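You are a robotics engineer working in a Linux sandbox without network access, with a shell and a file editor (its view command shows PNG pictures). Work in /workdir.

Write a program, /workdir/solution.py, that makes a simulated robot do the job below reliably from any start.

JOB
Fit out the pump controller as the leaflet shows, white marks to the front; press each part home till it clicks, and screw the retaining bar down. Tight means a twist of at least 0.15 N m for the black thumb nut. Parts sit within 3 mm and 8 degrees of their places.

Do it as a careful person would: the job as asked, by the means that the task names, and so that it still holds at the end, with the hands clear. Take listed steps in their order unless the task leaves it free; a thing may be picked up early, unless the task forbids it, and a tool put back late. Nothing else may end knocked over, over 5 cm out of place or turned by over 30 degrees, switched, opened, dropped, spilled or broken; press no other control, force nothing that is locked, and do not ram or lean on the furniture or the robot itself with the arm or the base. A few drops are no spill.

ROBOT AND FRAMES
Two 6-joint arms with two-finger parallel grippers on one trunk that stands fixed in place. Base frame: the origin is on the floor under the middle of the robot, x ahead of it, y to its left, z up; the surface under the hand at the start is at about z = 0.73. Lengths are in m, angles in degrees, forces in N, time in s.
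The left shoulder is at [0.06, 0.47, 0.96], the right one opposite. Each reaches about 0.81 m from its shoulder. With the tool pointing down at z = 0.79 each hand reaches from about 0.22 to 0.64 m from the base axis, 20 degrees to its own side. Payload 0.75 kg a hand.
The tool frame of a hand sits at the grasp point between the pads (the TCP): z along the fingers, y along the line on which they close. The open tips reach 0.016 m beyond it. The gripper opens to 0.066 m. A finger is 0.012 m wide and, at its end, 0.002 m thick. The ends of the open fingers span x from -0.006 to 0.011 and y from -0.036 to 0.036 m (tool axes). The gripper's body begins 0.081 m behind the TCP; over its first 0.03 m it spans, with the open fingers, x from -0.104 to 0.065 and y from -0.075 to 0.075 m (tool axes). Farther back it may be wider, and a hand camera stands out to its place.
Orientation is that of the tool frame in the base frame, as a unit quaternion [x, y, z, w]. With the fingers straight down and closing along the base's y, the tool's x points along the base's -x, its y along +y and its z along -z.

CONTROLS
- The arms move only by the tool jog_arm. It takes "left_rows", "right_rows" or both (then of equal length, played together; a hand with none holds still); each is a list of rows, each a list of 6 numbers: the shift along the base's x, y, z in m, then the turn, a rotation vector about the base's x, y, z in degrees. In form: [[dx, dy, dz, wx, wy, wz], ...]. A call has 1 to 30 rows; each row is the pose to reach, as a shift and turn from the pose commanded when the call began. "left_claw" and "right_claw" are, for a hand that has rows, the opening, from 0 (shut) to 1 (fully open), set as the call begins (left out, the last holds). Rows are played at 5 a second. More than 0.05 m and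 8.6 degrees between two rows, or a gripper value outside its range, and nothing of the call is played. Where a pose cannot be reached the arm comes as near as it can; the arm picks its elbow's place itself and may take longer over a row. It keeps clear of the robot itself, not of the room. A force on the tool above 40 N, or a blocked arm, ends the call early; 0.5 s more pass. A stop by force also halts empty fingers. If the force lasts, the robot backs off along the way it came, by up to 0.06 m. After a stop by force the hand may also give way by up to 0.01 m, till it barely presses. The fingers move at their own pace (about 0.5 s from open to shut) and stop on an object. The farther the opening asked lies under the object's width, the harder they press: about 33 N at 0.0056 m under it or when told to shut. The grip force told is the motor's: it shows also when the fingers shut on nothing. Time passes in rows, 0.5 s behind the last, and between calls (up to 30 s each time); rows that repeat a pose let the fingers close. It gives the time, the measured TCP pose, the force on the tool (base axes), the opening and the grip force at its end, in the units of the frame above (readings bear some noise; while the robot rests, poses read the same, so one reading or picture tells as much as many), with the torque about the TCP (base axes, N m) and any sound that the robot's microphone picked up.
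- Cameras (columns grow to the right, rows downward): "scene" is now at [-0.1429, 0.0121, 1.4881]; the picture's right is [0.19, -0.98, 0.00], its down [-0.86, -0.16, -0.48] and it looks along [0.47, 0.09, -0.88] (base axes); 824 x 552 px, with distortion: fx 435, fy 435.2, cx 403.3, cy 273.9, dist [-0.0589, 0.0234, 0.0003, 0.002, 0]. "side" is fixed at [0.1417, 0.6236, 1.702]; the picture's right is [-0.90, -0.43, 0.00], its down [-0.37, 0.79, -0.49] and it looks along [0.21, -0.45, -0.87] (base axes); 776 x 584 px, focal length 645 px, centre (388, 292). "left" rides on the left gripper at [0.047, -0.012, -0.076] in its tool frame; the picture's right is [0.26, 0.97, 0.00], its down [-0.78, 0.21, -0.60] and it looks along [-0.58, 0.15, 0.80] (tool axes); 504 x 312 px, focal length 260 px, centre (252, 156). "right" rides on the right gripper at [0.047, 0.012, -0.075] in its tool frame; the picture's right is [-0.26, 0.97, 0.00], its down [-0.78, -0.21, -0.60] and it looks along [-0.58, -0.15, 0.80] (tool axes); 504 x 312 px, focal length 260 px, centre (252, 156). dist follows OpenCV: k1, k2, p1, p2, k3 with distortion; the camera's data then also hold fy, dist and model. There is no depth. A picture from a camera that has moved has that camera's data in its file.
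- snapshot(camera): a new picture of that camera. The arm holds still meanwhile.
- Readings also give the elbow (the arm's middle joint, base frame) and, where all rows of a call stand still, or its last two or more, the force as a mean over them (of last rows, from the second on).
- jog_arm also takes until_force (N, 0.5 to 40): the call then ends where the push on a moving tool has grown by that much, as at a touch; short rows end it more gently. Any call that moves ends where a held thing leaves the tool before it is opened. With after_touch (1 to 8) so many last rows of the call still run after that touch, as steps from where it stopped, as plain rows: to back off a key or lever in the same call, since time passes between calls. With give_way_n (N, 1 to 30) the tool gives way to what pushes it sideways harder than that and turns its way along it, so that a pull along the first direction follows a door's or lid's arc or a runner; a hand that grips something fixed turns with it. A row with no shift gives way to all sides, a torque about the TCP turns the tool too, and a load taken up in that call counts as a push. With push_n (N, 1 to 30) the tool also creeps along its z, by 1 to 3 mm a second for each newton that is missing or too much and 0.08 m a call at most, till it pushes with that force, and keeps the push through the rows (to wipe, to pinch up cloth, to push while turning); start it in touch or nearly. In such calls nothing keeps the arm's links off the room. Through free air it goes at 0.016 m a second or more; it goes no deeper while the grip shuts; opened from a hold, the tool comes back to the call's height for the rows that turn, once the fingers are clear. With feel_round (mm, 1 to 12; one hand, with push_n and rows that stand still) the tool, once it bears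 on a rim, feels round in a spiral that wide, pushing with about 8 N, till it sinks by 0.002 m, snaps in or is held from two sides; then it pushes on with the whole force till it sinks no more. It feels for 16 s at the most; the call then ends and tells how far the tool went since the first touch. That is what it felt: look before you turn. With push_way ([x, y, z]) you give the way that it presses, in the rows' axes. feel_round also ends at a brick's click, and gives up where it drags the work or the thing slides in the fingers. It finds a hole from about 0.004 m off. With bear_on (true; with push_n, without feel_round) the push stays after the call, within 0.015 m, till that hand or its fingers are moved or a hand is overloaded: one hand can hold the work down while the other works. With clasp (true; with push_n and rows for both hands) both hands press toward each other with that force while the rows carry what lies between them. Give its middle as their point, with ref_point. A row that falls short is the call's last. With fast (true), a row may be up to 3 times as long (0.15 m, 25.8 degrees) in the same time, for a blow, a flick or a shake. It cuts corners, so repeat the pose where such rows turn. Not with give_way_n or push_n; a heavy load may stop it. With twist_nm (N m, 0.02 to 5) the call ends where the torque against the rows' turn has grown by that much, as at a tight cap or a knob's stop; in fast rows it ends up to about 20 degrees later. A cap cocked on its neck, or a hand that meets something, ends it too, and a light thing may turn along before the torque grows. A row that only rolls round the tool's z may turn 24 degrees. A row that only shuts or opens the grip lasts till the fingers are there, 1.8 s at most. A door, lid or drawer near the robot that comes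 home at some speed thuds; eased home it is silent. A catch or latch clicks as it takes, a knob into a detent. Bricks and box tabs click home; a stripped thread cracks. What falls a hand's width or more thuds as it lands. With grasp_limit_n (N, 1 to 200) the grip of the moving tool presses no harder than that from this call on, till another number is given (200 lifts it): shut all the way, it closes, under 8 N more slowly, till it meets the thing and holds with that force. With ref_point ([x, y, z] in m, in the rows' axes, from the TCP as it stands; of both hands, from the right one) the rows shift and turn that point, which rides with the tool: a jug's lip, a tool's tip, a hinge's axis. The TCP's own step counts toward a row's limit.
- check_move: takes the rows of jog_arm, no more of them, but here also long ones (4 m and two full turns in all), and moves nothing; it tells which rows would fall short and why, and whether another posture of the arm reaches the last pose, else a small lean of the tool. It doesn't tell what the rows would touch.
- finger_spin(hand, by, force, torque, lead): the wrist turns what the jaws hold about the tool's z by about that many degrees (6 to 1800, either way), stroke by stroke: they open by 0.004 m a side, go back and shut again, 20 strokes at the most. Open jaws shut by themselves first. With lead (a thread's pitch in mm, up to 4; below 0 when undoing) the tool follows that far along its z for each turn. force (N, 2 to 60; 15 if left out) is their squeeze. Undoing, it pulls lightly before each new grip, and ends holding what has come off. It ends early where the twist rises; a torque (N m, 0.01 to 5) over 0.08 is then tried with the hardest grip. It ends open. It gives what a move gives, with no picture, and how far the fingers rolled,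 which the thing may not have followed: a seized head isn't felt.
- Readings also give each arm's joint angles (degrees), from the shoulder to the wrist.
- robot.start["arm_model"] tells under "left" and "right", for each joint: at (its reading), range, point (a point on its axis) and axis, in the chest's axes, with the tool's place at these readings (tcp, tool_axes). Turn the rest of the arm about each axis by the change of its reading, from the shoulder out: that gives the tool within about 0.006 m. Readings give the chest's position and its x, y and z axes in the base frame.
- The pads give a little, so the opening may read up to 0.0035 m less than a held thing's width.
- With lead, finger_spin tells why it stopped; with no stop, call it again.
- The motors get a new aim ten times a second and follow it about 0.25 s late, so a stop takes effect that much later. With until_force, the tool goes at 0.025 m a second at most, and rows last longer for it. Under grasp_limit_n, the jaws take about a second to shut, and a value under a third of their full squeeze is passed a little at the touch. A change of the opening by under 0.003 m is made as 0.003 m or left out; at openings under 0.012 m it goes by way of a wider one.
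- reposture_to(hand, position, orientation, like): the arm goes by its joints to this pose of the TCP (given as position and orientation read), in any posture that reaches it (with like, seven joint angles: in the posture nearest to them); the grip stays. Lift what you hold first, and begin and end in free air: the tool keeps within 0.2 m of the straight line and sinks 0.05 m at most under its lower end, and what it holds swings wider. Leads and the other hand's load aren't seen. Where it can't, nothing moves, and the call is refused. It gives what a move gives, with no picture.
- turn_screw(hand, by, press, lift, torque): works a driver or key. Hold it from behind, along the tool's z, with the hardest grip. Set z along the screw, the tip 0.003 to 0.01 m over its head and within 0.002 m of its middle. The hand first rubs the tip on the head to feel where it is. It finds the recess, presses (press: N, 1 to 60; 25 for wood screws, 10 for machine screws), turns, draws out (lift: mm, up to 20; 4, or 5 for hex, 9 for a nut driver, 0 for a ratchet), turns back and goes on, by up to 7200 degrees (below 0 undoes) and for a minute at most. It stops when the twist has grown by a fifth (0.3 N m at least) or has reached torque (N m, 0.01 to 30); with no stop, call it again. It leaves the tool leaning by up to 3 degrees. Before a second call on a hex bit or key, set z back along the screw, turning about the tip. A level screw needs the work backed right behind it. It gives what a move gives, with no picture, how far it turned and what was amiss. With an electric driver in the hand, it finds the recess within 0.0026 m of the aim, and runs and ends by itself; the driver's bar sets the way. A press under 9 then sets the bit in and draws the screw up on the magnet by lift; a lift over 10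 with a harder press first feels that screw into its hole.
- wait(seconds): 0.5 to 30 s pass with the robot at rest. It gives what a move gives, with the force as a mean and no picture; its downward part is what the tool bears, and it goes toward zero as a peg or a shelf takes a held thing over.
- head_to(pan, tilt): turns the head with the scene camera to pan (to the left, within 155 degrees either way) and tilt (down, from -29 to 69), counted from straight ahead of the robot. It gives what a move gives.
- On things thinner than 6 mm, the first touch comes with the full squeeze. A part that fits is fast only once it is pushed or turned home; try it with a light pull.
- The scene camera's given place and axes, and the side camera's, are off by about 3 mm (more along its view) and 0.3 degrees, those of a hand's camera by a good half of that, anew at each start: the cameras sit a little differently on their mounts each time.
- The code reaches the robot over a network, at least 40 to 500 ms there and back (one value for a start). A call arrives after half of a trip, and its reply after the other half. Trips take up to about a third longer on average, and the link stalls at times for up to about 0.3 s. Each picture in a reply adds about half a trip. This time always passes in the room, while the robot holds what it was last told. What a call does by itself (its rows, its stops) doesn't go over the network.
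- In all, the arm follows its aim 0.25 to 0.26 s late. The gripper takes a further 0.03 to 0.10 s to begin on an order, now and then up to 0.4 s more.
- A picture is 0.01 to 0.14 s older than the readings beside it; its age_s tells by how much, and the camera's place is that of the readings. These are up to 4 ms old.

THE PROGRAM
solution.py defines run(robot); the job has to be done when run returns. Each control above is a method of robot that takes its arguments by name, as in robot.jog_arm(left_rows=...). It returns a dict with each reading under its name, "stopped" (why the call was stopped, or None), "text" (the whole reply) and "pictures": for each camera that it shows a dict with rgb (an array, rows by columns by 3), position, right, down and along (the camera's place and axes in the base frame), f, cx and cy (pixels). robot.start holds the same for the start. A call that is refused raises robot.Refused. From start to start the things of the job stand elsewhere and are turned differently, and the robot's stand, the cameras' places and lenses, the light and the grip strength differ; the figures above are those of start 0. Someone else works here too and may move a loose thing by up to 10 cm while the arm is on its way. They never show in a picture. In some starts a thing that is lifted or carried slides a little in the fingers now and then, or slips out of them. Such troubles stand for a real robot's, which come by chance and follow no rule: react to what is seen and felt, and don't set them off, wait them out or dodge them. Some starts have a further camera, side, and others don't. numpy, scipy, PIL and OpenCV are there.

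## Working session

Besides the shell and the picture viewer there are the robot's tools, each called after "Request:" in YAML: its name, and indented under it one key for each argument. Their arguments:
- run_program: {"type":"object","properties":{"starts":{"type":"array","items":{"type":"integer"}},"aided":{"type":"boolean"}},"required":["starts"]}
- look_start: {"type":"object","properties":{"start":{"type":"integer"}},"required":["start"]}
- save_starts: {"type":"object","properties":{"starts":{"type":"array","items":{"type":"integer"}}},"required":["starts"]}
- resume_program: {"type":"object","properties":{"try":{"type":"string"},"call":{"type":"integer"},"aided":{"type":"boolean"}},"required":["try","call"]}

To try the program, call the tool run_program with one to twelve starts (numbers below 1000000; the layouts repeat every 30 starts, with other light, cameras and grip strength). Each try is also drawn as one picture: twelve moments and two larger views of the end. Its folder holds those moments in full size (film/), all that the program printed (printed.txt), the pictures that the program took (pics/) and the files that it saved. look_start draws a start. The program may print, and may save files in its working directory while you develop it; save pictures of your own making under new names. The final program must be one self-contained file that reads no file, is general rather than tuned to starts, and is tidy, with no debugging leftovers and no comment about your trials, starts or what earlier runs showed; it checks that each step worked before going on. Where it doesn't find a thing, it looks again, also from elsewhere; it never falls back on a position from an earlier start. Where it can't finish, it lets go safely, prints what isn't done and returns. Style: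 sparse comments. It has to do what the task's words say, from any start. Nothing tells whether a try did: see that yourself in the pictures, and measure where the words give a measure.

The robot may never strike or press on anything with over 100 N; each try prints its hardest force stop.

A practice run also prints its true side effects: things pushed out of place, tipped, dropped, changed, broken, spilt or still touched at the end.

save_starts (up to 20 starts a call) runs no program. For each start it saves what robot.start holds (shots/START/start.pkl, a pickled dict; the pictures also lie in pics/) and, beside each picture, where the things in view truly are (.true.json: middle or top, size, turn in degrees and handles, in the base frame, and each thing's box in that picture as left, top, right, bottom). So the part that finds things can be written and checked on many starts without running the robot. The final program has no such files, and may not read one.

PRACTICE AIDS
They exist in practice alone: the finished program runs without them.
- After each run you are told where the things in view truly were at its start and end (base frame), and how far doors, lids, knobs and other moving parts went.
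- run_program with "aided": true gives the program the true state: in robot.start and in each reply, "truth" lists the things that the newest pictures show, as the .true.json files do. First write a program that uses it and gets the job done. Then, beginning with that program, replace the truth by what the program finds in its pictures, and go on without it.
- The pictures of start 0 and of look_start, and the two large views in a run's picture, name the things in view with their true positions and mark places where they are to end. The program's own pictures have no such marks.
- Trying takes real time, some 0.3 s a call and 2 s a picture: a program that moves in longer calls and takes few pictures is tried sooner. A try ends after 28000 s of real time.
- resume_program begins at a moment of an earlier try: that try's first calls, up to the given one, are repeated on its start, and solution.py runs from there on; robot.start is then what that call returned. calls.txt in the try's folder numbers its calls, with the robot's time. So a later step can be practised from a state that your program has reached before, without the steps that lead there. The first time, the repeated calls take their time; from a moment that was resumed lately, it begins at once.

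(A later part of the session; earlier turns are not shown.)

```bash
cd /workdir && cat src/main.py src/work.py
```

```text
class Job(Finisher):
    """The steps of the leaflet."""

    def install(self, thing):
        """Brings a thing to its seat and makes it fast there, trying again where that fails."""
        fasten = {BAR: self.lies_home, NUT: self.screw_down}.get(thing.kind, self.press_home)
        arm, troubles = None, 0
        for attempt in range(16):
            try:
                arm = arm if thing.placed else self.place(thing, attempt)
                if thing.placed and fasten(arm, thing):
                    thing.pose, thing.placed, thing.done = thing.seat, True, True
                    return self.rebuild()
                thing.placed = False
            except Lost:
                pass
            except (Trouble, self.robot.Refused):
                troubles += 1
                if troubles > 4:
                    raise
                thing.rough |= not thing.placed
                self.recover()
        raise Trouble('the %s did not go in' % thing.name)

    def place(self, thing, attempt):
        """One try at getting a thing into its socket or slot, or onto its studs; gives the arm."""
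        insert = self.onto_studs if thing.kind.drop else self.into_slot if thing.kind.racked else self.into_socket
        arm = self.fetch(thing)
        arm.clicks = 0
        try:
            entered = insert(arm, pose(rng.normal(size=3) * [1, 1, 0] * .6 * MM * (attempt > 1)))
        except Lost:  # it may have fallen into its place
            entered, thing.pose = True, thing.seat
        if entered:
            self.release(arm, thing, thing.kind.opening(arm.width), .03)
            arm.settle(arm.tool, 0, 1)
            thing.placed = True
            return arm
        thing.shunned.append((arm, self.over(arm, 0)))
        self.lift_off(arm)
        if attempt % 4 == 3:
            thing.votes *= 0
            self.put_away(arm)
            self.recover()

    def lift_off(self, arm):
        entry = arm.thing.kind.entry
        arm.glide(shifted(arm.tool, Z * (entry + .012 - min(self.height(arm), entry))), step=4)
        self.study(arm)

    def back_off(self):
        """Raises the hand in use a little."""
        if self.busy:
            self.busy.glide(shifted(self.busy.tool, Z * .03))

    def recover(self):
        """Gets the arms out of the way and makes sure where the frame stands."""
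        with contextlib.suppress(Trouble, Lost, self.robot.Refused):
            self.back_off()
            self.overview(15)

    def put_away(self, arm):
        """Sets the held thing down at a free place."""
        planner = Planner(self, arm.thing)
        places = planner.places(600)
        costs = planner.rate(places, np.arange(len(planner.holds)) == len(planner.holds) - 1, 50, FALL)[:, planner.arms.index(arm), -1]
        for k in np.argsort(costs)[:5]:
            if arm.thing and np.isfinite(costs[k]):
                with contextlib.suppress(Trouble, Lost):
                    self.set_down(arm, places[k])

    def work(self):
        self.set_up()
        for thing in sorted(self.things, key=lambda t: t.sure):
            if not thing.stands:
                with contextlib.suppress(Trouble):
                    self.find(thing)
        for thing in self.things:
            self.install(thing)

    def clear_hands(self):
        if self.busy and self.busy.thing:
            self.put_away(self.busy)
        with contextlib.suppress(Trouble):
            self.use(None)
        self.back_off()


def run(robot):
    job = Job(robot)
    try:
        job.work()
    except (Trouble, robot.Refused) as trouble:
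        print('Stopped: %s.' % trouble)
    job.clear_hands()
    left = [thing.name for thing in job.things if not thing.done]
    print('Not done: %s.' % ', '.join(left) if left else 'All parts are fitted and both nuts are tight.')


class Handler(Bench):
    """Picks things up and sets them down."""

    def way_out(self, arm, T, thing, gap):
        """The direction in which the hand gets clear of a thing: back along the fingers, or more upright where that is not free."""
        ways = unit(np.outer([0, .5, 1.5, 50], Z) - T[:3, 2])
        poses, room = shifted(T, ways[:, None] * np.linspace(.2, 1, 5)[:, None] * BACK_OFF), self.room(thing)
        free = np.minimum(arm.clearance(poses, room, gap).min(1), arm.clearance(poses[:, -1], room, max(gap, .05)))
        return ways[np.argmax(np.minimum(free, .004) - .002 * (arm.slack(poses[:, -1]) < 0))]

    def pick(self, arm, thing, hold, width):
        """Grips and lifts a thing; where it is not as expected, only what is known of it changes."""
        self.use(arm)
        planned, gap = thing.pose, thing.kind.opening(width)
        way = self.way_out(arm, planned @ hold, thing, gap)
        backs = np.outer(np.arange(.02, .07, .003), way)
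        back = backs[np.argmax(arm.clearance(shifted(planned @ hold, backs), Room([(thing.kind.model, planned)]), 0) > .003)]
        arm.travel(shifted(planned @ hold, way * max(BACK_OFF, norm(back) + .012)), self.room(), max(gap, .05))
        if not self.check(self.look(arm), thing):
            return
        if gap_between(planned @ hold, thing.pose @ hold)[0] > 6 or gap_between(planned, thing.pose)[1] > 6:
            return
        T = thing.pose @ hold
        arm.glide(shifted(T, back), claw=gap)
        arm.settle(shifted(T, back), 1.5, 2)
        stopped = arm.glide(T, step=6)
        if not stopped:
            arm.settle(T, 1.5, 1)
            off = unscrew(inv(T) @ arm.tool)
            arm.claw(0, grasp_limit_n=200)
        if stopped or not -5 * MM < arm.gap - width < 1.5 * MM:
            self.let_go(arm, thing, gap)
            thing.rough = True
            thing.shunned.append((arm, T))
            return
        arm.thing, arm.hold, arm.grasp, arm.width = thing, hold, inv(hold @ screw(off * [1, 0, 1, 0, 1, 0])), width
        thing.pose, thing.doubts = None, 0
        arm.glide(shifted(arm.tool, Z * thing.kind.lift))
        self.study(arm, thing.kind.flips)

    def study(self, arm, flips=()):
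        """Measures how the thing sits in the fingers; tells by how far (mm) it has moved in them."""
        thing, before = arm.thing, arm.grasp
        pic = self.look(arm)

        def fit_near(grasp, shift, turn, *options):
            spread = carried(inv(grasp) @ pose([PAD_X, 0, .01]), doubt(shift, turn))
            return part_fit(pic, thing.kind, pic.place @ inv(arm.sense.mount) @ grasp, self.scenery(thing), spread, *options)

        firm = fit_near(before, [.6, .4, .6], [.7, .8, .7], (5, 3, 2))
        slides = np.outer([0, .008, .016][:3 if thing.kind.racked and firm.score < .45 else 1], -arm.tool[2, :3])
        loose = max((fit_near(grasp, [4, .5, 4], [2, 9, 2]) for grasp in shifted(before, slides)), key=lambda f: f.score)
        fit = firm if firm.score - .003 * firm.surprise > loose.score - .05 else loose
        if flips:
            fit.merit = max(fit.merit, loose.merit) + .03
            flipped = [fit_near(arm.sense.mount @ fit.pose @ flip, [2.5, .5, 2.5], [2, 3, 2]) for flip in flips]
            fit, thing.votes = right_way(thing.votes, [fit] + flipped)
        self.last_fit, self.both = fit, (firm, loose)
        arm.grasp = arm.sense.mount @ fit.pose
        if thing.kind is NUT:  # its knurled outline tells its distance less well than the place at which it was gripped
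            sight = unit((arm.grasp - arm.sense.mount)[:3, 3])
            along, moved = np.array([sight, (arm.grasp - before)[:3, 3]]) @ before[:3, :3] * [1, 1, .5]
            arm.grasp = shifted(arm.grasp, -sight * (along @ moved) / (along @ along))
        return norm(apply(arm.grasp, thing.kind.model.corners) - apply(before, thing.kind.model.corners)).max() / MM

    def grip_deeper(self, arm):
        """Stands a card that has slid in the fingers on the board beside the rack, and slides the fingers down it again."""
        P = np.array([T @ pose(y * Y) for T in arm.thing.stands for y in (-.014, .014)])
        P = P[(arm.clearance(P @ arm.hold, self.room(), arm.width + .004) > MM) & (arm.slack(P @ arm.hold) > 1)]
        T = shifted(P, Z * .012) @ inv(arm.grasp)
        over = self.go_to_any(arm, T[np.argsort(np.sum(gap_between(arm.tool, T), 0))], self.room(), .003)
        if not arm.glide(shifted(over, -Z * .018), step=3):
            arm.glide(shifted(over, -Z * .012) @ arm.grasp @ arm.hold, step=4, claw=arm.width + .003)
            arm.claw(0)
            arm.grasp = inv(arm.hold)
        arm.glide(shifted(arm.tool, Z * .03))
        self.study(arm)

    def release(self, arm, thing, gap, distance):
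        arm.claw(gap)
        if arm.thing:
            arm.thing, thing.pose = None, arm.tool @ arm.grasp
        arm.glide(shifted(arm.tool, self.way_out(arm, arm.tool, thing, gap) * distance))

    def let_go(self, arm, thing, gap):
        """Opens the fingers, backs off and looks where the thing is now."""
        self.release(arm, thing, gap, BACK_OFF)
        self.check(self.look(arm), thing)

    def set_down(self, arm, P):
        thing = arm.thing
        arm.travel(shifted(P, Z * thing.kind.lift) @ inv(arm.grasp), self.room())
        if self.study(arm) > 3:
            return
        hover, *stages = (.026, .013, -.0015) if thing.kind.racked else (.005, -.0015)
        if thing.kind.racked:
            self.hold_still(arm, lambda: shifted(P, Z * hover) @ inv(arm.grasp), .6)
        T = P @ inv(arm.grasp)
        headroom = self.room().headroom(apply(T, hand_points(thing.kind.opening(arm.width), *EDGES)), 0)[0]
        T = shifted(T, Z * np.clip(MM - headroom, 0, FALL))
        if not thing.kind.racked:
            arm.glide(shifted(T, Z * hover))
            arm.settle(shifted(T, Z * hover), 1.2, 2)
        if any(arm.glide(shifted(T, Z * height), step=2.5) or (arm.tool - T)[2, 3] > max(height, 0) + .004 for height in stages):
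            arm.glide(shifted(T, Z * thing.kind.lift))
            thing.stops = []
            thing.shunned.append((arm, T))
            return
        self.let_go(arm, thing, thing.kind.opening(arm.width))

    def hold_still(self, arm, goal, within):
        """Brings the tool to goal(), which depends on how the thing is held, as exactly as the camera tells."""
        arm.glide(goal())
        for _ in range(4):
            self.study(arm)
            before = arm.reply
            arm.settle(goal(), within, 2, apply(arm.grasp, arm.thing.kind.tips))
            if arm.reply is before:
                return
```

```bash
cd /workdir && cat src/base.py src/fallen.py
```

```text
PARK = {'left': pose([.27, .44, 1.08], DOWN), 'right': pose([.25, -.56, 1.08], DOWN)}
BODY = Model([box(-300, 193, -700, 700, 600, 848, BLACK)] + [prism(disc(60, y, 128, 8), 848, 995, BLACK) for y in (-470, 470)], 500)
AROUND = Model([box(210, 450, 0, 460, -10, 260, WHITE), box(205, 450, -310, 0, -10, 125, WHITE, 0),
                box(215, 450, -700, -310, -10, 50, WHITE, 0), box(-600, 600, 600, 700, -10, 900, WHITE, 0)])
LEANS = np.unique((lambda az, lean, roll: rot(Z, az) @ rot(Y, lean) @ rot(Z, roll - az) @ DOWN)(
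    *grid(np.arange(0, 360, 30), [0, 15, 30, 45], np.arange(0, 360, 22.5))).round(9), axis=0)


def facing(way, weight):
    """A cost of tool poses that is low where the hand's camera looks this way."""
    return lambda T: -weight * T[:, :3, :3] @ unit([-.3, 0, 1]) @ unit(way)


class Bench:
    """The two arms and what is known of the things on the board."""

    def __init__(self, robot):
        self.robot, self.base, self.things = robot, pose(), kit()
        self.arms = {hand: Arm(robot, hand) for hand in HANDS}
        self.busy = None
        self.frame, self.frame_doubt, self.assembly, self.fixed = pose(), np.zeros((6, 6)), FRAME, FIXED

    def rebuild(self):
        """Models the frame with the parts that are home in it, by itself and with the board."""
        self.assembly = Model(FRAME.solids + [s for t in self.things if t.done for s in solids_at(t.kind.model, inv(self.frame) @ t.seat, .5)])
        self.fixed = Model(BOARD.solids + solids_at(self.assembly, self.frame))

    def known(self, but=None):
        return [(t.kind.model, t.pose) for t in self.things if t.pose is not None and not t.done and t is not but]

    def scenery(self, but=None):
        held = [(arm.thing.kind.model, arm.tool @ arm.grasp) for arm in self.arms.values() if arm.thing not in (None, but)]
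        return [(self.fixed, pose())] + self.known(but) + held

    def room(self, but=None):
        return Room([(self.fixed, pose()), (AROUND, pose()), (BODY, self.base)] + self.known(but))

    def set_up(self):
        for hand, arm in self.arms.items():
            arm.reposture(solve(hand, PARK[hand]))
        for pan, tilt in (self.robot.start['head pan, tilt'], (0, 52), (25, 55), (-25, 55)):
            self.robot.head_to(pan=pan, tilt=tilt)
            frame, score = find_frame(Picture(self.robot.snapshot(camera='scene')['pictures']['scene']))
            if score > .4:
                break
        else:
            raise Trouble('the controller frame was not found')
        self.base = inv(frame)
        for hand, arm in self.arms.items():
            arm.sense = Sense(hand, self.base, arm.sense.mount)
        pic = self.overview()
        read_rack(pic, [t for t in self.things if t.look == 'card'])
        self.seek(pic, [t for t in self.things if t.look != 'grey'])

    def overview(self, frame_doubt=0):
        """A picture from the head, with both arms out of the way; it also finds a frame that may be so many mm off."""
        self.use(None)
        pic = Picture(self.robot.snapshot(camera='scene')['pictures']['scene'])
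        pic.place = self.base @ pic.told
        pic.spread = carried(pic.place, doubt(4, .4))
        pic.hidden = pic.cover(BODY, inv(pic.place) @ shifted(self.base, [-.013, 0, -.013]), 0)
        if frame_doubt:
            self.doubt_frame(frame_doubt)
            self.follow_frame(pic)
            self.doubt_frame(1.5)
        fit = best_fit(pic, seen_from(pic.place, self.scenery()), pic.spread)
        pic.place, pic.spread, pic.fixed = inv(fit.pose), doubt(.5, .1), self.fixed
        pic.cast = colour_cast(pic, self.scenery())
        return pic

    def use(self, arm):
        """Parks the other arm; at its first use an arm takes its bearings from the frame."""
        if self.busy not in (None, arm):
            self.busy.travel(self.base @ PARK[self.busy.hand], self.room())
        self.busy = arm
        if arm and len(arm.sense.seen) < 2:
            side = 1 if arm.hand == 'left' else -1
            for point, distance in ((-.04, .14 * side, .05), .15), ((-.06, .17 * side, .03), .11):
                self.view(arm, np.array(point), distance, margin=.025)
                self.look(arm)

    def look(self, arm):
        """A picture from the hand, placed on the board by the fixed things that it shows."""
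        for _ in range(2):
            pic = arm.snap()
            if self.frame_doubt[0, 0] > (.45 * MM) ** 2:
                self.follow_frame(pic)
            fit = best_fit(pic, seen_from(pic.place, self.scenery()), pic.spread)
            if fit.score > .36 or fit.length < 600 or self.frame_doubt[0, 0] > (6 * MM) ** 2:
                break
            self.doubt_frame(6)
        pic.placed = fit.score > .42 and fit.length > 250 and fit.surprise < 25
        if pic.placed:
            arm.sense.learn(arm.q, inv(fit.measured), fit.noise)
            pic.place, pic.spread = arm.tool @ arm.sense.mount, inv(inv(pic.spread) + fit.knowledge)
        pic.fit, pic.fixed, pic.cast = fit, self.fixed, colour_cast(pic, self.scenery())
        return pic

    def doubt_frame(self, mm):
        """The frame stands loose on the board, and a push may shift it."""
        self.frame_doubt = self.frame_doubt + doubt([mm, mm, 0], [0, 0, .3 * mm])

    def follow_frame(self, pic):
        frame, rest = (self.assembly, self.frame), self.scenery()[1:]
        place, spread = pic.place, pic.spread
        fit = best_fit(pic, seen_from(place, [(BOARD, pose()), frame] + rest), spread)
        if fit.score > .45 and fit.length > 150 and fit.surprise < 12:
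            place, spread = inv(fit.pose), inv(inv(spread) + fit.knowledge)
        spread = carried(inv(self.frame), spread) + self.frame_doubt
        fit = best_fit(pic, seen_from(place, [frame, (BOARD, pose())] + rest), spread, keep=3)
        self.frame_fit = fit
        if fit.score > .42 and fit.length > 250:
            gain = self.frame_doubt @ inv(spread + fit.noise)
            move = self.frame @ screw(gain @ unscrew(inv(self.frame) @ place @ fit.measured)) @ inv(self.frame)
            self.frame, self.frame_doubt = move @ self.frame, self.frame_doubt - gain @ self.frame_doubt
            for thing in self.things:
                thing.seat = move @ thing.seat
                if thing.placed:
                    thing.pose = move @ thing.pose
            self.rebuild()

    def view(self, arm, point, distance, wish=facing(-Z, 100), margin=.012):
        """Goes to where the hand's camera sees a point between the finger tips."""
        T = pose(point - distance * (LEANS @ [-.15, 0, 1]), LEANS)
        T = T[arm.slack(T) > 3]
        cost = np.abs(arm.sense.joints(T) - arm.q).max(1) / DEG * .3 + wish(T)
        self.go_to_any(arm, T[np.argsort(cost)], self.room(), margin)
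        if arm.gap < .045 and arm.clearance(arm.tool, self.room(), OPEN) > .004:
            arm.claw(OPEN)

    def go_to_any(self, arm, goals, room, margin):
        """Goes to the first of some poses that is free and has a free way to it."""
        free = (goal for some in np.array_split(goals, len(goals) // 20 + 1) if len(some)
                for goal in some[arm.clearance(some, room, load=arm.load, within=margin + MM) > margin])
        for goal in itertools.islice(free, 4):
            with contextlib.suppress(Trouble):
                arm.travel(goal, room)
                return goal
        raise Trouble('the %s hand cannot get there' % arm.hand)

    def nearest_arm(self, point):
        """The arm in use, unless the other is much nearer."""
        return min(self.arms.values(), key=lambda arm: max(norm(apply(self.base, SHOULDER[arm.hand]) - point), .62) - .02 * (arm is self.busy))

    def seek(self, pic, things):
        """Gives the missing ones of these things a rough pose if the picture shows them."""
        plan = Map(pic)
        for thing in sorted((t for t in things if t.pose is None), key=lambda t: -t.kind.radius):
            others = [t for t in self.things if t.pose is not None]

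            def is_new(point):
                return all(norm((point - q)[:2]) > .015 for q in thing.ruled_out + [t.centre for t in others])

            fits = [rest_fit(pic, thing.kind, T, self.scenery()) for T in thing.stands if is_new(apply(T, thing.kind.centre))]
            fits = [fit for fit in fits if fit.merit > .6]
            for point in [p for p in plan.blobs(thing.look, others, thing.last_seen) if is_new(p)][:4]:
                if max([fit.merit for fit in fits], default=0) < .85:
                    fit = locate(pic, thing.kind, point, self.scenery())
                    fits += [fit] if fit and fit.merit > .68 and is_new(apply(fit.on_board, thing.kind.centre)) else []
            if fits:
                thing.pose, thing.rough, thing.votes = max(fits, key=lambda f: f.merit).on_board, True, 0 * thing.votes

    def confirm(self, pic, thing, least=.62):
        """Fits a thing anew in a near picture; tells whether it is there. A flat view that shows a change leaves it rough."""
        kind, T, others = thing.kind, thing.pose, self.scenery(thing)
        flat = unit(thing.centre - pic.place[:3, 3])[2] > -.65 and not thing.rough
        on_stand = any(gap_between(T, S)[0] < 4 for S in thing.stands)
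        stay = part_fit(pic, kind, T, others, at_centre(kind, T, [1.5, 1.5, .4], [.7, .7, 3]) + carried(inv(T), pic.spread))
        trust = .15 * (1 + thing.doubts) if flat else .04 * (not thing.rough or on_stand)

        def best(*fits):
            return max(filter(None, fits), key=lambda f: f.merit + trust * (f is stay))

        fit = best(stay, rest_fit(pic, kind, T, others))
        if not on_stand and (thing.rough or fit.merit < thing.merit - .15):
            fit = best(fit, locate(pic, kind, thing.centre, others))
        if not on_stand and not flat:
            fit = best(fit, refit(pic, kind, fit.on_board, others))
        unlike = np.max(gap_between(T @ np.array([pose()] + kind.flips), fit.on_board), 0)
        votes = thing.votes[np.arange(len(unlike)) ^ unlike.argmin()] * (unlike.min() < 20)
        if not flat:
            fit, votes = right_way(votes, [fit] + flipped_fits(pic, kind, fit.on_board, others))
        self.last_fit = fit
        if not on_stand and seen_through(pic, seen_from(pic.place, [(kind.model, fit.on_board)] + others)) > .4:
            return False
        stays = fit is stay and trust and min(fit.score - .28, fit.merit - .5) > -.1 * thing.doubts * flat
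        if flat and not stays:
            thing.rough, thing.doubts = True, thing.doubts + 1
            if fit.merit > least:
                thing.pose, thing.votes = fit.on_board, votes
        elif stays or (fit.merit > least and fit.score > .3):
            thing.pose, thing.votes, thing.rough, thing.merit = fit.on_board, votes, False, fit.merit
        else:
            return False
        return True

    def inspect(self, thing, least):
        """Looks at a roughly known thing from near by, and at others in the same picture."""
        arm = self.nearest_arm(thing.centre)
        self.use(arm)
        self.view(arm, thing.centre, .06 + 1.1 * thing.kind.radius)
        pic = self.look(arm)
        for other in self.things:
            if other is not thing and other.pose is not None and other.rough and not other.stands:
                q = apply(inv(pic.place) @ other.pose, other.kind.skin)
                if norm(q).max() < .2 and pic.shows(pic.pixels(q)).all():
                    self.confirm(pic, other, other.sure + .1)
        self.check(pic, thing, least)

    def check(self, pic, thing, least=.62):
        """Tells whether a thing is surely about where it was; if it is gone, seeks it in the rest of the picture."""
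        if self.confirm(pic, thing, least):
            return not thing.rough
        self.rule_out(thing)
        self.seek(pic, [thing])
        return False

    def rule_out(self, thing):
        if thing.rough:
            thing.ruled_out.append(thing.centre)
        if not thing.rough or thing.doubts:
            thing.last_seen = thing.centre * [1, 1, 0]
        thing.pose = None

    def pursue(self, thing, pic, least):
        """Inspects the places where a thing may be, by what is known or by a picture; tells whether it was found."""
        for _ in range(5):
            if thing.pose is None and pic:
                self.seek(pic, [thing])
            if thing.pose is None or not thing.rough:
                break
            try:
                self.inspect(thing, least)
            except Trouble:
                self.rule_out(thing)
        return thing.pose is not None and not thing.rough

    def look_over(self, point):
        """A picture of the board round a point from a hand, or of all of it from the head."""
        if point is None:
            return self.overview()
        arm = self.nearest_arm(point)
        self.use(arm)
        with contextlib.suppress(Trouble):
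            self.view(arm, point, .18)
            return self.look(arm)

    def comb(self, thing):
        """Seeks a thing that may lie anyhow, near where it was last seen, in pictures from several sides."""
        size, arm, pics = min(thing.kind.radius, .07), self.nearest_arm(thing.last_seen), []
        self.use(arm)
        for way in (0, 0, -1), (0, .6, -1), (.6, 0, -1), (0, -.6, -1):
            with contextlib.suppress(Trouble):
                self.view(arm, thing.last_seen + Z * size, .11 + .8 * size, facing(way, 300))
                pics.append(self.look(arm))
        merit, T = fallen_pose(pics, thing.kind, thing.last_seen, self.scenery()) if pics else (0, None)
        self.combed = merit, T
        if merit > thing.sure - .2:
            thing.pose, thing.rough, thing.merit, thing.votes = T, merit < thing.sure - .05, merit, 0 * thing.votes

    def find(self, thing):
        """Makes sure where a thing is, looking from the head and from the hands as needed."""
        lookouts = [np.array([x, y, 0]) for y in np.arange(-.42, .43, .12) for x in (-.15, -.04, .08)]
        if thing.last_seen is not None:
            lookouts.sort(key=lambda point: norm(point - thing.last_seen))
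        for least, points in (thing.sure, [None]), (thing.sure - .12, [None] + lookouts):
            thing.ruled_out = []
            if not self.pursue(thing, None, least) and thing.last_seen is not None:
                self.comb(thing)
            if self.pursue(thing, None, least) or any(self.pursue(thing, self.look_over(point), least) for point in points):
                thing.ruled_out = []
                return
        raise Trouble('the %s was not found' % thing.name)


class Witness:
    """A placed picture that tells how much better a part, in some poses, explains its colours than the known things do."""

    def __init__(self, pic, kind, others):
        self.pic, self.kind = pic, kind
        px = np.stack(np.meshgrid(*[np.arange(0, n, 2) for n in pic.size]), -1)
        parts = [trace(seen_from(pic.place, others), rays)[:2] for rays in np.array_split(pic.rays(px.reshape(-1, 2)), 8)]
        depth, due = (np.concatenate(part) for part in zip(*parts))
        tone = np.log(pic.sample(px, cv2.GaussianBlur(pic.rgb.astype('f4'), (0, 0), .8)) + 20) - pic.cast
        known = cv2.dilate(np.nan_to_num(suits(tone, due.reshape(tone.shape)), nan=1), np.ones((2, 2)))
        self.gains = np.array([np.log((suits(tone, colour) + .1) / (known + .1)) * pic.shows(px) for colour in kind.model.colours], 'f4')
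        self.depth = depth.reshape(known.shape)

    def gain(self, q, solid, gains):
        i, j = (np.clip(np.rint(k / 2), 0, n - 1).astype('i4') for k, n in zip(self.pic.pixels(q).T[::-1], self.depth.shape))
        return gains[solid, i.T, j.T] * (norm(q) < self.depth[i.T, j.T] + .004)

    def spots(self, points, solid):
        """How much the picture speaks for a solid of the part being at each of some points."""
        return self.gain(apply(inv(self.pic.place), points), solid, cv2.GaussianBlur(np.maximum(self.gains[solid], 0), (0, 0), 2)[None].repeat(solid + 1, 0))

    def support(self, T):
        ways, points, solids, weights = self.kind.aspects
        T = inv(self.pic.place) @ T
        view = (np.einsum('nk,nkj->nj', -apply(T, self.kind.centre), T[:, :3, :3]) @ ways.T).argmax(1)
        return (self.gain(apply(T.astype('f4'), points[view]), solids[view], self.gains) * weights[view]).sum(1)


def rough_poses(witnesses, kind, near):
    """Different poses, of any tilt, that best explain the colours of some pictures."""
    anchor = np.array(kind.grips[0][1]) * MM
    solid = kind.model.cast(anchor + Y, -Y[None])[1][0]
    points = near + np.c_[tuple(grid(*[np.arange(-.16, .16, .005)] * 2, np.arange(0, .19, .005)))]
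    odds = np.sum([np.sqrt(w.spots(points, solid)) for w in witnesses], 0) ** 8 + 1e-9
    T = pose(points[rng.choice(len(points), 40000, p=odds / odds.sum(dtype='f8'))], Rotation.random(40000, rng).as_matrix())

    def support(T):
        return np.concatenate([sum(w.support(some @ pose(-anchor)) for w in witnesses) for some in np.array_split(T, len(T) // 4000 + 1)])

    score = support(T)
    for count, size in (400, 1), (300, .7), (200, .5), (120, .35), (80, .25), (80, .15):
        T = T[np.argsort(-score)[:count], None] @ screw(rng.normal(size=(count, 40, 6)) * np.repeat([5 * MM, 14 * DEG], 3) * size * (np.arange(40) > 0)[:, None])
        score = support(T.reshape(-1, 4, 4)).reshape(count, -1)
        T, score = T[np.arange(count), score.argmax(1)], score.max(1)
    chosen = []
    for S in T[np.argsort(-score)] @ pose(-anchor):
        if all(norm(apply(S, kind.model.corners) - apply(other, kind.model.corners)).max() > .15 * kind.radius for other in chosen):
            chosen.append(S)
    return chosen[:12]


def joint_fit(pics, kind, T, others):
    """The merit and the pose of a part fitted to some pictures one after the other."""
    for shift, turn, spans in (2, 3, None), (1, 1.5, (3, 2)):
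        spread, merits = at_centre(kind, T, shift, turn), []
        for pic in pics:
            fit = part_fit(pic, kind, T, others, spread + carried(inv(T), pic.spread), spans)
            T, spread = fit.on_board, inv(inv(spread) + inv(fit.noise + carried(inv(T), pic.spread)))
            merits.append(fit.merit)
    through = np.mean([seen_through(pic, seen_from(pic.place, [(kind.model, T)] + others)) for pic in pics])
    return np.mean(merits) - max(through - .25, 0), T


def fallen_pose(pics, kind, near, others):
    """The merit and the pose of a part that has fallen near a point and may lie anyhow."""
    poses = rough_poses([Witness(pic, kind, others) for pic in pics], kind, near)
    fits = [joint_fit(pics, kind, T, others) for T in poses]
    best = max(fits, key=lambda f: f[0])[1]
    return max(fits + [joint_fit(pics, kind, best @ flip, others) for flip in kind.flips], key=lambda f: f[0])
```

```bash
cd /workdir && cat src/plan.py src/fit.py src/nuts.py
```

```text
BACK_OFF, FALL, REGRASP = .045, .006, 5


class Planner:
    """Chooses holds and places to set a thing down, so that it gets from where it is to its seat."""

    def __init__(self, bench, thing):
        self.thing, self.kind, self.room, self.arms = thing, thing.kind, bench.room(thing), list(bench.arms.values())
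        self.holds, self.widths, self.costs = self.kind.holds
        self.holder = next((arm for arm in self.arms if arm.thing is thing), None)
        if self.holder:
            self.holds = np.concatenate([self.holds, [inv(self.holder.grasp)]])
            self.widths, self.costs = np.r_[self.widths, self.holder.width], np.r_[self.costs, 0]

    def places(self, count, any_face=False):
        """Free poses in which the thing can rest."""
        stands = np.reshape([T for T in self.thing.stands if self.room.clearance(apply(T, self.kind.centre)[None]) > .003], (-1, 4, 4))
        if self.kind.racked and not any_face:
            return stands
        R = np.array([R for R, _ in self.kind.faces])[rng.choice(len(self.kind.faces), 8 * count, p=None if any_face else self.kind.liking)]
        T = self.kind.resting(rot(Z, rng.uniform(0, 360, len(R))) @ R, rng.uniform([-.165, -.41, 0], [.11, .41, 0], (len(R), 3)))
        T = np.concatenate([np.reshape(self.thing.stops, (-1, 4, 4)), T])
        T = T[np.all(np.abs(apply(T, self.kind.model.corners)[..., :2] - [-.03, 0]) < [.16, .435], (1, 2))]
        shadow = apply(T, self.kind.skin[::3]) * [1.15, 1.15, 0] - apply(T, self.kind.centre[None]) * [.15, .15, 0]
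        return np.concatenate([stands, T[self.room.headroom(shadow, 1)[0] > -MM][:count]])

    def rate(self, P, useful, usual_tilt, fall=0):
        """What each hold of each arm costs at some poses of the thing; the present hold may let it fall a little."""
        costs = np.full((len(P), 2, len(self.holds)), np.inf, 'f4')
        tilt = np.arccos(np.clip(-P[:, 2, :3] @ self.holds[:, :3, 2].T, -1, 1)) / DEG
        for width in np.unique(self.widths):
            pairs = np.argwhere((tilt < 62) & (self.widths == width) & useful)
            points = hand_points(self.kind.opening(width), *EDGES).astype('f4')
            for some in np.array_split(pairs, len(pairs) // 3000 + 1):
                T = P[some[:, 0]] @ self.holds[some[:, 1]]
                near, wide = self.room.headroom(apply(T.astype('f4'), points), 0, 1)
                near = np.where(some[:, 1] < len(self.kind.holds[0]), near, np.maximum(near, np.minimum(near + fall, 1.3 * MM)))
                free = (near > 1.2 * MM) & (self.room.headroom(apply(T, np.outer([-.14, -.2], Z)), 2)[0] > .035)
                (i, j), T = some[free].T, T[free]
                cost = 3 * MM / near[free] + 1.5 * (wide[free] < MM) + self.costs[j] / 2 + (tilt[i, j] / usual_tilt) ** 2
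                for k, arm in enumerate(self.arms):
                    slack = arm.slack(np.stack([T, shifted(T, -BACK_OFF * T[:, :3, 2]), shifted(T, self.kind.lift * Z)])).min(0)
                    failed = sum((norm((T - S)[:, :3, 3]) < .04) & (np.sum(T[:, :3, :3] * S[:3, :3], (1, 2)) > 2.8)
                                 for which, S in self.thing.shunned if which is arm)
                    costs[i, k, j] = np.where(slack > 1, cost + 8 / (np.abs(slack) + 1) + 2 * failed, np.inf)
        return costs

    def next_step(self):
        """The arm, its hold and its width, the pose to bring the thing to, and whether that is the seat."""
        goals = self.thing.seat @ self.kind.goals
        first = self.rate((pose() if self.holder else self.thing.pose)[None], True, 50)
        last = self.rate(shifted(goals, Z * self.kind.drop), True, self.kind.seat_tilt, self.kind.drop / 2) + (goals[:, 2, :1, None] / .05) ** 2
        if self.holder:
            first[:] = np.inf
            first[0, self.arms.index(self.holder), -1] = 0
        useful = np.isfinite(np.concatenate([first, last])).any((0, 1))
        for count, holds, any_face, enough in (0, useful, False, 7), (1200, useful, False, 17), (1500, True, False, 40), (2500, True, True, np.inf):
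            P = np.concatenate([[pose()], goals, self.places(count, any_face)])
            costs = np.concatenate([first, last, self.rate(P[1 + len(goals):], holds, 50, FALL)])
            if self.holder:
                costs[:, 1 - self.arms.index(self.holder), -1] = np.inf
            total, rows, columns = cheapest(costs.reshape(len(P), -1), 1 + len(goals))
            self.report = count, total, [(p <= len(goals), P[p]) for p in rows], columns, 0
            if total < enough:
                self.thing.stops = P[rows[:-1]]
                arm, hold = divmod(columns[0], len(self.holds))
                return self.arms[arm], self.holds[hold], self.widths[hold], P[rows[0]], rows[0] <= len(goals)
        raise Trouble('no way was found to bring the %s to its place' % self.thing.name)


def cheapest(costs, spots):
    """The cheapest way from row 0 to one of the rows before `spots`, setting down three times at most: cost, rows, columns."""
    best, holding, stages = (np.inf, [], []), costs[0], []
    for regrasps in range(4 if len(costs) > spots else 1):
        stages.append((holding, (holding + costs).min(1)))
        p = 1 + stages[-1][1][1:spots].argmin()
        if stages[-1][1][p] < best[0]:
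            rows, columns = [p], []
            for k in range(regrasps, -1, -1):
                columns.insert(0, (stages[k][0] + costs[rows[0]]).argmin())
                if k:
                    rows.insert(0, spots + (stages[k - 1][1][spots:] + costs[spots:, columns[0]]).argmin())
            best = stages[-1][1][p], rows, columns
        holding = (stages[-1][1][spots:, None] + costs[spots:]).min(0, initial=np.inf) + REGRASP
    return best


def swung(point, x, y, roll, pitch):
    """A turn (degrees) about a point, with a level shift (mm)."""
    return pose(point + np.array([x, y, 0]) * MM, rot(X, roll) @ rot(Y, pitch)) @ pose(-point)


@contextlib.contextmanager
def shunning(arm, thing, T):
    """Notes a tool pose as one to avoid if the arm has trouble getting there."""
    try:
        yield
    except Trouble:
        thing.shunned.append((arm, T))
        raise


class Fitter(Handler):
    """Puts the parts in their places."""

    def fetch(self, thing):
        """Takes a thing, regripping it as needed, and holds it over its seat; gives the arm."""
        for _ in range(25):
            if self.busy and self.busy.thing and thing.kind.racked and (self.busy.grasp @ self.busy.hold)[2, 3] > .008:
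                with contextlib.suppress(Lost, Trouble):
                    self.grip_deeper(self.busy)
            if not any(arm.thing for arm in self.arms.values()):
                self.find(thing)
            arm, hold, width, P, is_seat = Planner(self, thing).next_step()
            with contextlib.suppress(Lost), shunning(arm, thing, (P if arm.thing else thing.pose) @ hold):
                if not arm.thing:
                    self.pick(arm, thing, hold, width)
                elif not is_seat:
                    self.set_down(arm, P)
                else:
                    thing.lean = pose(R=rot(Y, -np.arcsin(P[2, 0]) / DEG))
                    thing.seat = P @ inv(thing.lean)
                    arm.travel(self.over(arm, thing.kind.entry + .018), self.room())
                    if self.study(arm) < 3:
                        return arm
        raise Trouble('the %s could not be taken to its place' % thing.name)

    def over(self, arm, height, offset=pose()):
        """The tool's pose that holds the thing this high over its seat."""
        return shifted(arm.thing.seat @ offset @ arm.thing.lean, Z * height) @ inv(arm.grasp)

    def height(self, arm):
        tips = arm.thing.kind.tips
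        return (apply(arm.tool @ arm.grasp, tips) - apply(arm.thing.seat, tips))[:, 2].max()

    def aside(self, arm):
        tips = arm.thing.kind.tips
        return norm((apply(arm.tool @ arm.grasp, tips) - apply(arm.thing.seat, tips))[:, :2]).max()

    def line_up(self, arm, height, offset, within=.5):
        self.hold_still(arm, lambda: self.over(arm, height, offset), within)

    def bear(self, arm, force):
        """Presses the held thing straight down, righting it about its tip."""
        seat, tip = arm.thing.seat, arm.thing.kind.tips.mean(0)
        upright = shifted(seat, apply(arm.tool @ arm.grasp, tip) - apply(seat, tip))
        return arm.bear(upright @ inv(arm.grasp), force, apply(arm.grasp, tip))

    def into_socket(self, arm, offset):
        """Brings a plug's tip into its socket and pushes it down; tells whether it is in."""
        entry = arm.thing.kind.entry
        self.line_up(arm, entry + .003, offset)
        arm.glide(self.over(arm, entry - .004, offset), step=2)
        self.bear(arm, 8)
        for reach in 2, 1.5:
            if self.height(arm) > entry - .0033 and not arm.clicks:
                self.doubt_frame(2)
                arm.feel(reach, 12)
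                self.bear(arm, 18)
        if self.height(arm) < entry - .0033:
            self.push(arm)
        self.bear(arm, 0)
        self.study(arm)
        return arm.clicks or (self.height(arm) < entry - .0015 and self.aside(arm) < .0025)

    def into_slot(self, arm, offset):
        """Dips a card's front corner between the guides, rights the card against the front one and pushes it down."""
        entry, corner = arm.thing.kind.entry, arm.thing.kind.tips[0]
        self.line_up(arm, entry + .008, offset @ swung(corner, 3, 0, 0, -5), 1)
        steps = (-4, 3, -5), (-4.5, -2.3, -5), (-6, -2.3, -2.5), (-8, -2, 0), (-11, 0, 0)
        way = [self.over(arm, entry + z * MM, offset @ swung(corner, x, 0, 0, pitch)) for z, x, pitch in steps]
        arm.follow(arm.sense.joints(np.array(way)), step=2.5, turn=1)
        self.study(arm)
        if self.height(arm) > entry - .005:
            return False
        for x, y, roll in (0, 0, 0), (-2, 1.5, 0), (0, 0, 1.5), (2, -1.5, 0), (0, 0, -1.5), (-3, 0, 1), (3, 0, -1), (0, 0, 0):
            offset = swung(Z * .035, x, y, roll, 0)
            arm.glide(self.over(arm, .012, offset), step=4)
            arm.glide(self.over(arm, 0, offset), step=2)
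            self.push(arm)
            if arm.clicks or self.height(arm) < .0025:
                break
        self.bear(arm, 0)
        self.study(arm)
        return arm.clicks or self.height(arm) < .007

    def push(self, arm):
        """Pushes the held thing down, harder and harder, until it clicks."""
        force = 18
        self.doubt_frame(1)
        for _ in range(12):
            before = self.height(arm)
            if arm.clicks or force > (34 if before < .008 else 26) or self.bear(arm, force):
                break
            force += 8 * (before - self.height(arm) < .8 * MM)

    def rise(self, pic, thing):
        """How far a thing stands proud of its seat in a picture, or None if it is not on the seat."""
        fits = [part_fit(pic, thing.kind, T, self.scenery(thing), doubt([.3, .3, 1.5], [1.2, 1.2, .7]) + carried(inv(T), pic.spread), (4, 2.5, 2))
                for T in shifted(thing.seat, np.outer(np.arange(0, thing.kind.highest, .002), Z))]
        fit = self.last_fit = max(fits, key=lambda f: f.score - .003 * f.surprise)
        return max((fit.on_board - thing.seat)[2, 3], 0) if fit.score > .35 else None

    def standing(self, arm, thing):
        """How far a placed thing stands proud of its seat, seen from where the hand is or else from near by; None if it is not there."""
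        for distance in (0,) * (arm is self.busy) + (.08, .12):
            if distance:
                self.use(arm)
                self.view(arm, apply(thing.seat, thing.kind.centre), distance + thing.kind.radius)
            pic = self.look(arm)
            rise = self.rise(pic, thing)
            if rise is not None:
                thing.pose = shifted(thing.seat, Z * rise)
                return rise
        if not pic.placed or thing.caught:
            raise Trouble('the %s cannot be seen in its place' % thing.name)
        thing.placed = False
        self.check(pic, thing)

    def poke(self, arm, thing, forces):
        """Presses on a thing's top with the shut fingers."""
        top, tip = apply(thing.pose, thing.kind.top), np.array([PAD_X, 0, TIP])
        T = pose(top + Z * .025 - LEANS @ tip, LEANS)
        low = shifted(T, -Z * .032)
        T = T[(np.minimum(arm.slack(T), arm.slack(low)) > 2) & (arm.clearance(low, self.room(thing), 0) > .003)]
        arm.claw(0)
        over = self.go_to_any(arm, T[np.argsort(np.abs(arm.sense.joints(T) - arm.q).max(1) + 8 * T[:, 2, 2])], self.room(), .004)
        self.look(arm)
        arm.glide(shifted(over, -Z * .019))
        arm.settle(shifted(over, -Z * .019), 1, 2, tip[None])
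        arm.glide(shifted(over, -Z * .026), step=2)
        self.doubt_frame(1)
        for force in forces:
            if arm.bear(shifted(over, Z * (arm.tool - over)[2, 3]), force, tip) or arm.clicks:
                break
        arm.glide(over, step=4)
        arm.claw(.05)
        arm.settle(arm.tool, 0, 1)

    def press_home(self, arm, thing):
        """Makes sure that a thing that stands in its socket is home; tells whether it is."""
        for forces in (12, 24, 31, 36), (20, 34, 48), (20, 34, 60), None:
            rise = self.standing(arm, thing)
            if arm.clicks and (rise or 0) < .006:
                return True
            if rise is None or not forces:
                return rise is not None and rise < .0012
            self.poke(arm, thing, forces)


PITCH, NUT_GAP = .0008, .023 + NUT.spare


class Finisher(Fitter):
    """Lays the bar on its posts and screws the thumb nuts down, in strokes of the whole hand round the stud."""

    def onto_studs(self, arm, offset):
        """Lowers the bar or a nut, feeling for the studs' tips if need be; tells whether they are in the holes."""
        kind = arm.thing.kind
        self.line_up(arm, kind.entry + .003, offset, .7)
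        arm.glide(self.over(arm, kind.entry - .003, offset), step=1.5)
        self.doubt_frame(1)
        if self.height(arm) > kind.entry - .0015:
            arm.feel(3, 6)
            self.doubt_frame(2)
        for height in sorted({kind.entry - .008, kind.drop}, reverse=True):
            arm.glide(self.over(arm, height), step=1.5)
            self.study(arm)
            if self.height(arm) > min(kind.entry - .003, height + .9 * kind.drop):
                return False
        return True

    def lies_home(self, arm, bar):
        """Tells whether the bar lies on its posts, if need be after a nudge."""
        rise = self.standing(arm, bar)
        if rise is not None and rise > .005:
            self.poke(arm, bar, (8,))
            rise = self.standing(arm, bar)
        return rise is not None and rise < .007

    def round_stud(self, nut, hold, angles, heights):
        return shifted(nut.seat @ pose(R=rot(Z, angles)), np.multiply.outer(heights, Z)) @ hold

    def stroke(self, arm, nut, hold, lowest):
        """The longest clockwise run of angles through which the arm can turn a hold."""
        angles = np.arange(360, -360, -6.)
        low, high = (self.round_stud(nut, hold, angles, height) for height in (lowest, NUT.entry + .006))
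        free = np.minimum(arm.slack(low), arm.slack(high)) > 2
        free[1:] &= np.abs(np.diff(arm.sense.joints(low), axis=0)).max(1) < 20 * DEG
        if free.any():
            free[free] = arm.clearance(low[free], self.room(nut), NUT_GAP) > .0015
        ends = np.flatnonzero(np.diff(np.r_[0, free, 0])).reshape(-1, 2)
        return max((angles[a:b] for a, b in ends), key=len, default=angles[:0])

    def turn(self, arm, nut, hold, angles, heights, **options):
        return arm.follow(arm.sense.joints(self.round_stud(nut, hold, angles, heights)), **options)

    def best_stroke(self, nut):
        """The arm, the hold and the angles that turn a nut best."""
        options = [(arm, hold, self.stroke(arm, nut, hold, 0), cost) for hold, _, cost in zip(*NUT.holds) for arm in self.arms.values()
                   if hold[1, 1] > .999 and hold[2, 2] < -.45]
        arm, hold, angles, _ = max(options, key=lambda o: 20 * np.log(min(len(o[2]), 45) + .1) - 15 * np.arccos(-o[1][2, 2]) - 3 * o[3] + 2 * (o[0] is self.busy))
        if len(angles) < 4:
            raise Trouble('no hand can turn it')
        return arm, hold, angles

    def take_nut(self, arm, nut, T):
        if max(gap_between(arm.tool, T)) > 15:
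            arm.travel(shifted(T, self.way_out(arm, T, nut, NUT_GAP) * .025), self.room(), NUT_GAP)
            seat = nut.seat
            self.look(arm)
            T = nut.seat @ inv(seat) @ T
        arm.glide(T)
        arm.settle(T, 1, 2)
        arm.claw(0, grasp_limit_n=200)

    def screw_down(self, arm, nut):
        """Turns a nut that stands on its stud until it is tight; tells whether it is."""
        arm, hold, angles = self.best_stroke(nut)
        turned = stops = early_stops = 0
        while turned < 6000 and early_stops < 8:
            height = self.standing(arm, nut)
            if height is None or height > NUT.entry - .002:
                break
            nut.caught |= height < .0033
            self.take_nut(arm, nut, self.round_stud(nut, hold, angles[0], height))
            # Strokes get shorter near the seat; once the twist has risen, a slow one must reach a greater twist.
            run = angles[:6 if stops else int(np.clip(30 * height / PITCH, 16, 56))]
            heights = np.maximum(height + PITCH * (run - run[0]) / 360, 0) - (.5 if nut.caught or turned < 900 else 2) * MM
            stopped = self.turn(arm, nut, hold, run, heights, turn=4 if stops else 8, twist_nm=.22 if stops else .15)
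            now = np.argmin(gap_between(self.round_stud(nut, hold, run, 0), arm.tool)[1])
            stops = stops + 1 if 'torque' in (stopped or '') else 0
            turned, early_stops = turned + max(run[0] - run[now], 30), early_stops + (stops and now < 8)
            arm.claw(NUT_GAP)
            self.doubt_frame(2 if stopped else 1)
            if (stops > 1 and height < .0018) or (early_stops > 3 and height < .003):
                self.release(arm, nut, NUT_GAP, BACK_OFF)
                return True
            self.turn(arm, nut, hold, run[now::-1], heights[now] + MM, turn=8)
        self.release(arm, nut, NUT_GAP, BACK_OFF)
        if nut.caught:
            raise Trouble('the %s did not get tight' % nut.name)
        return False
```

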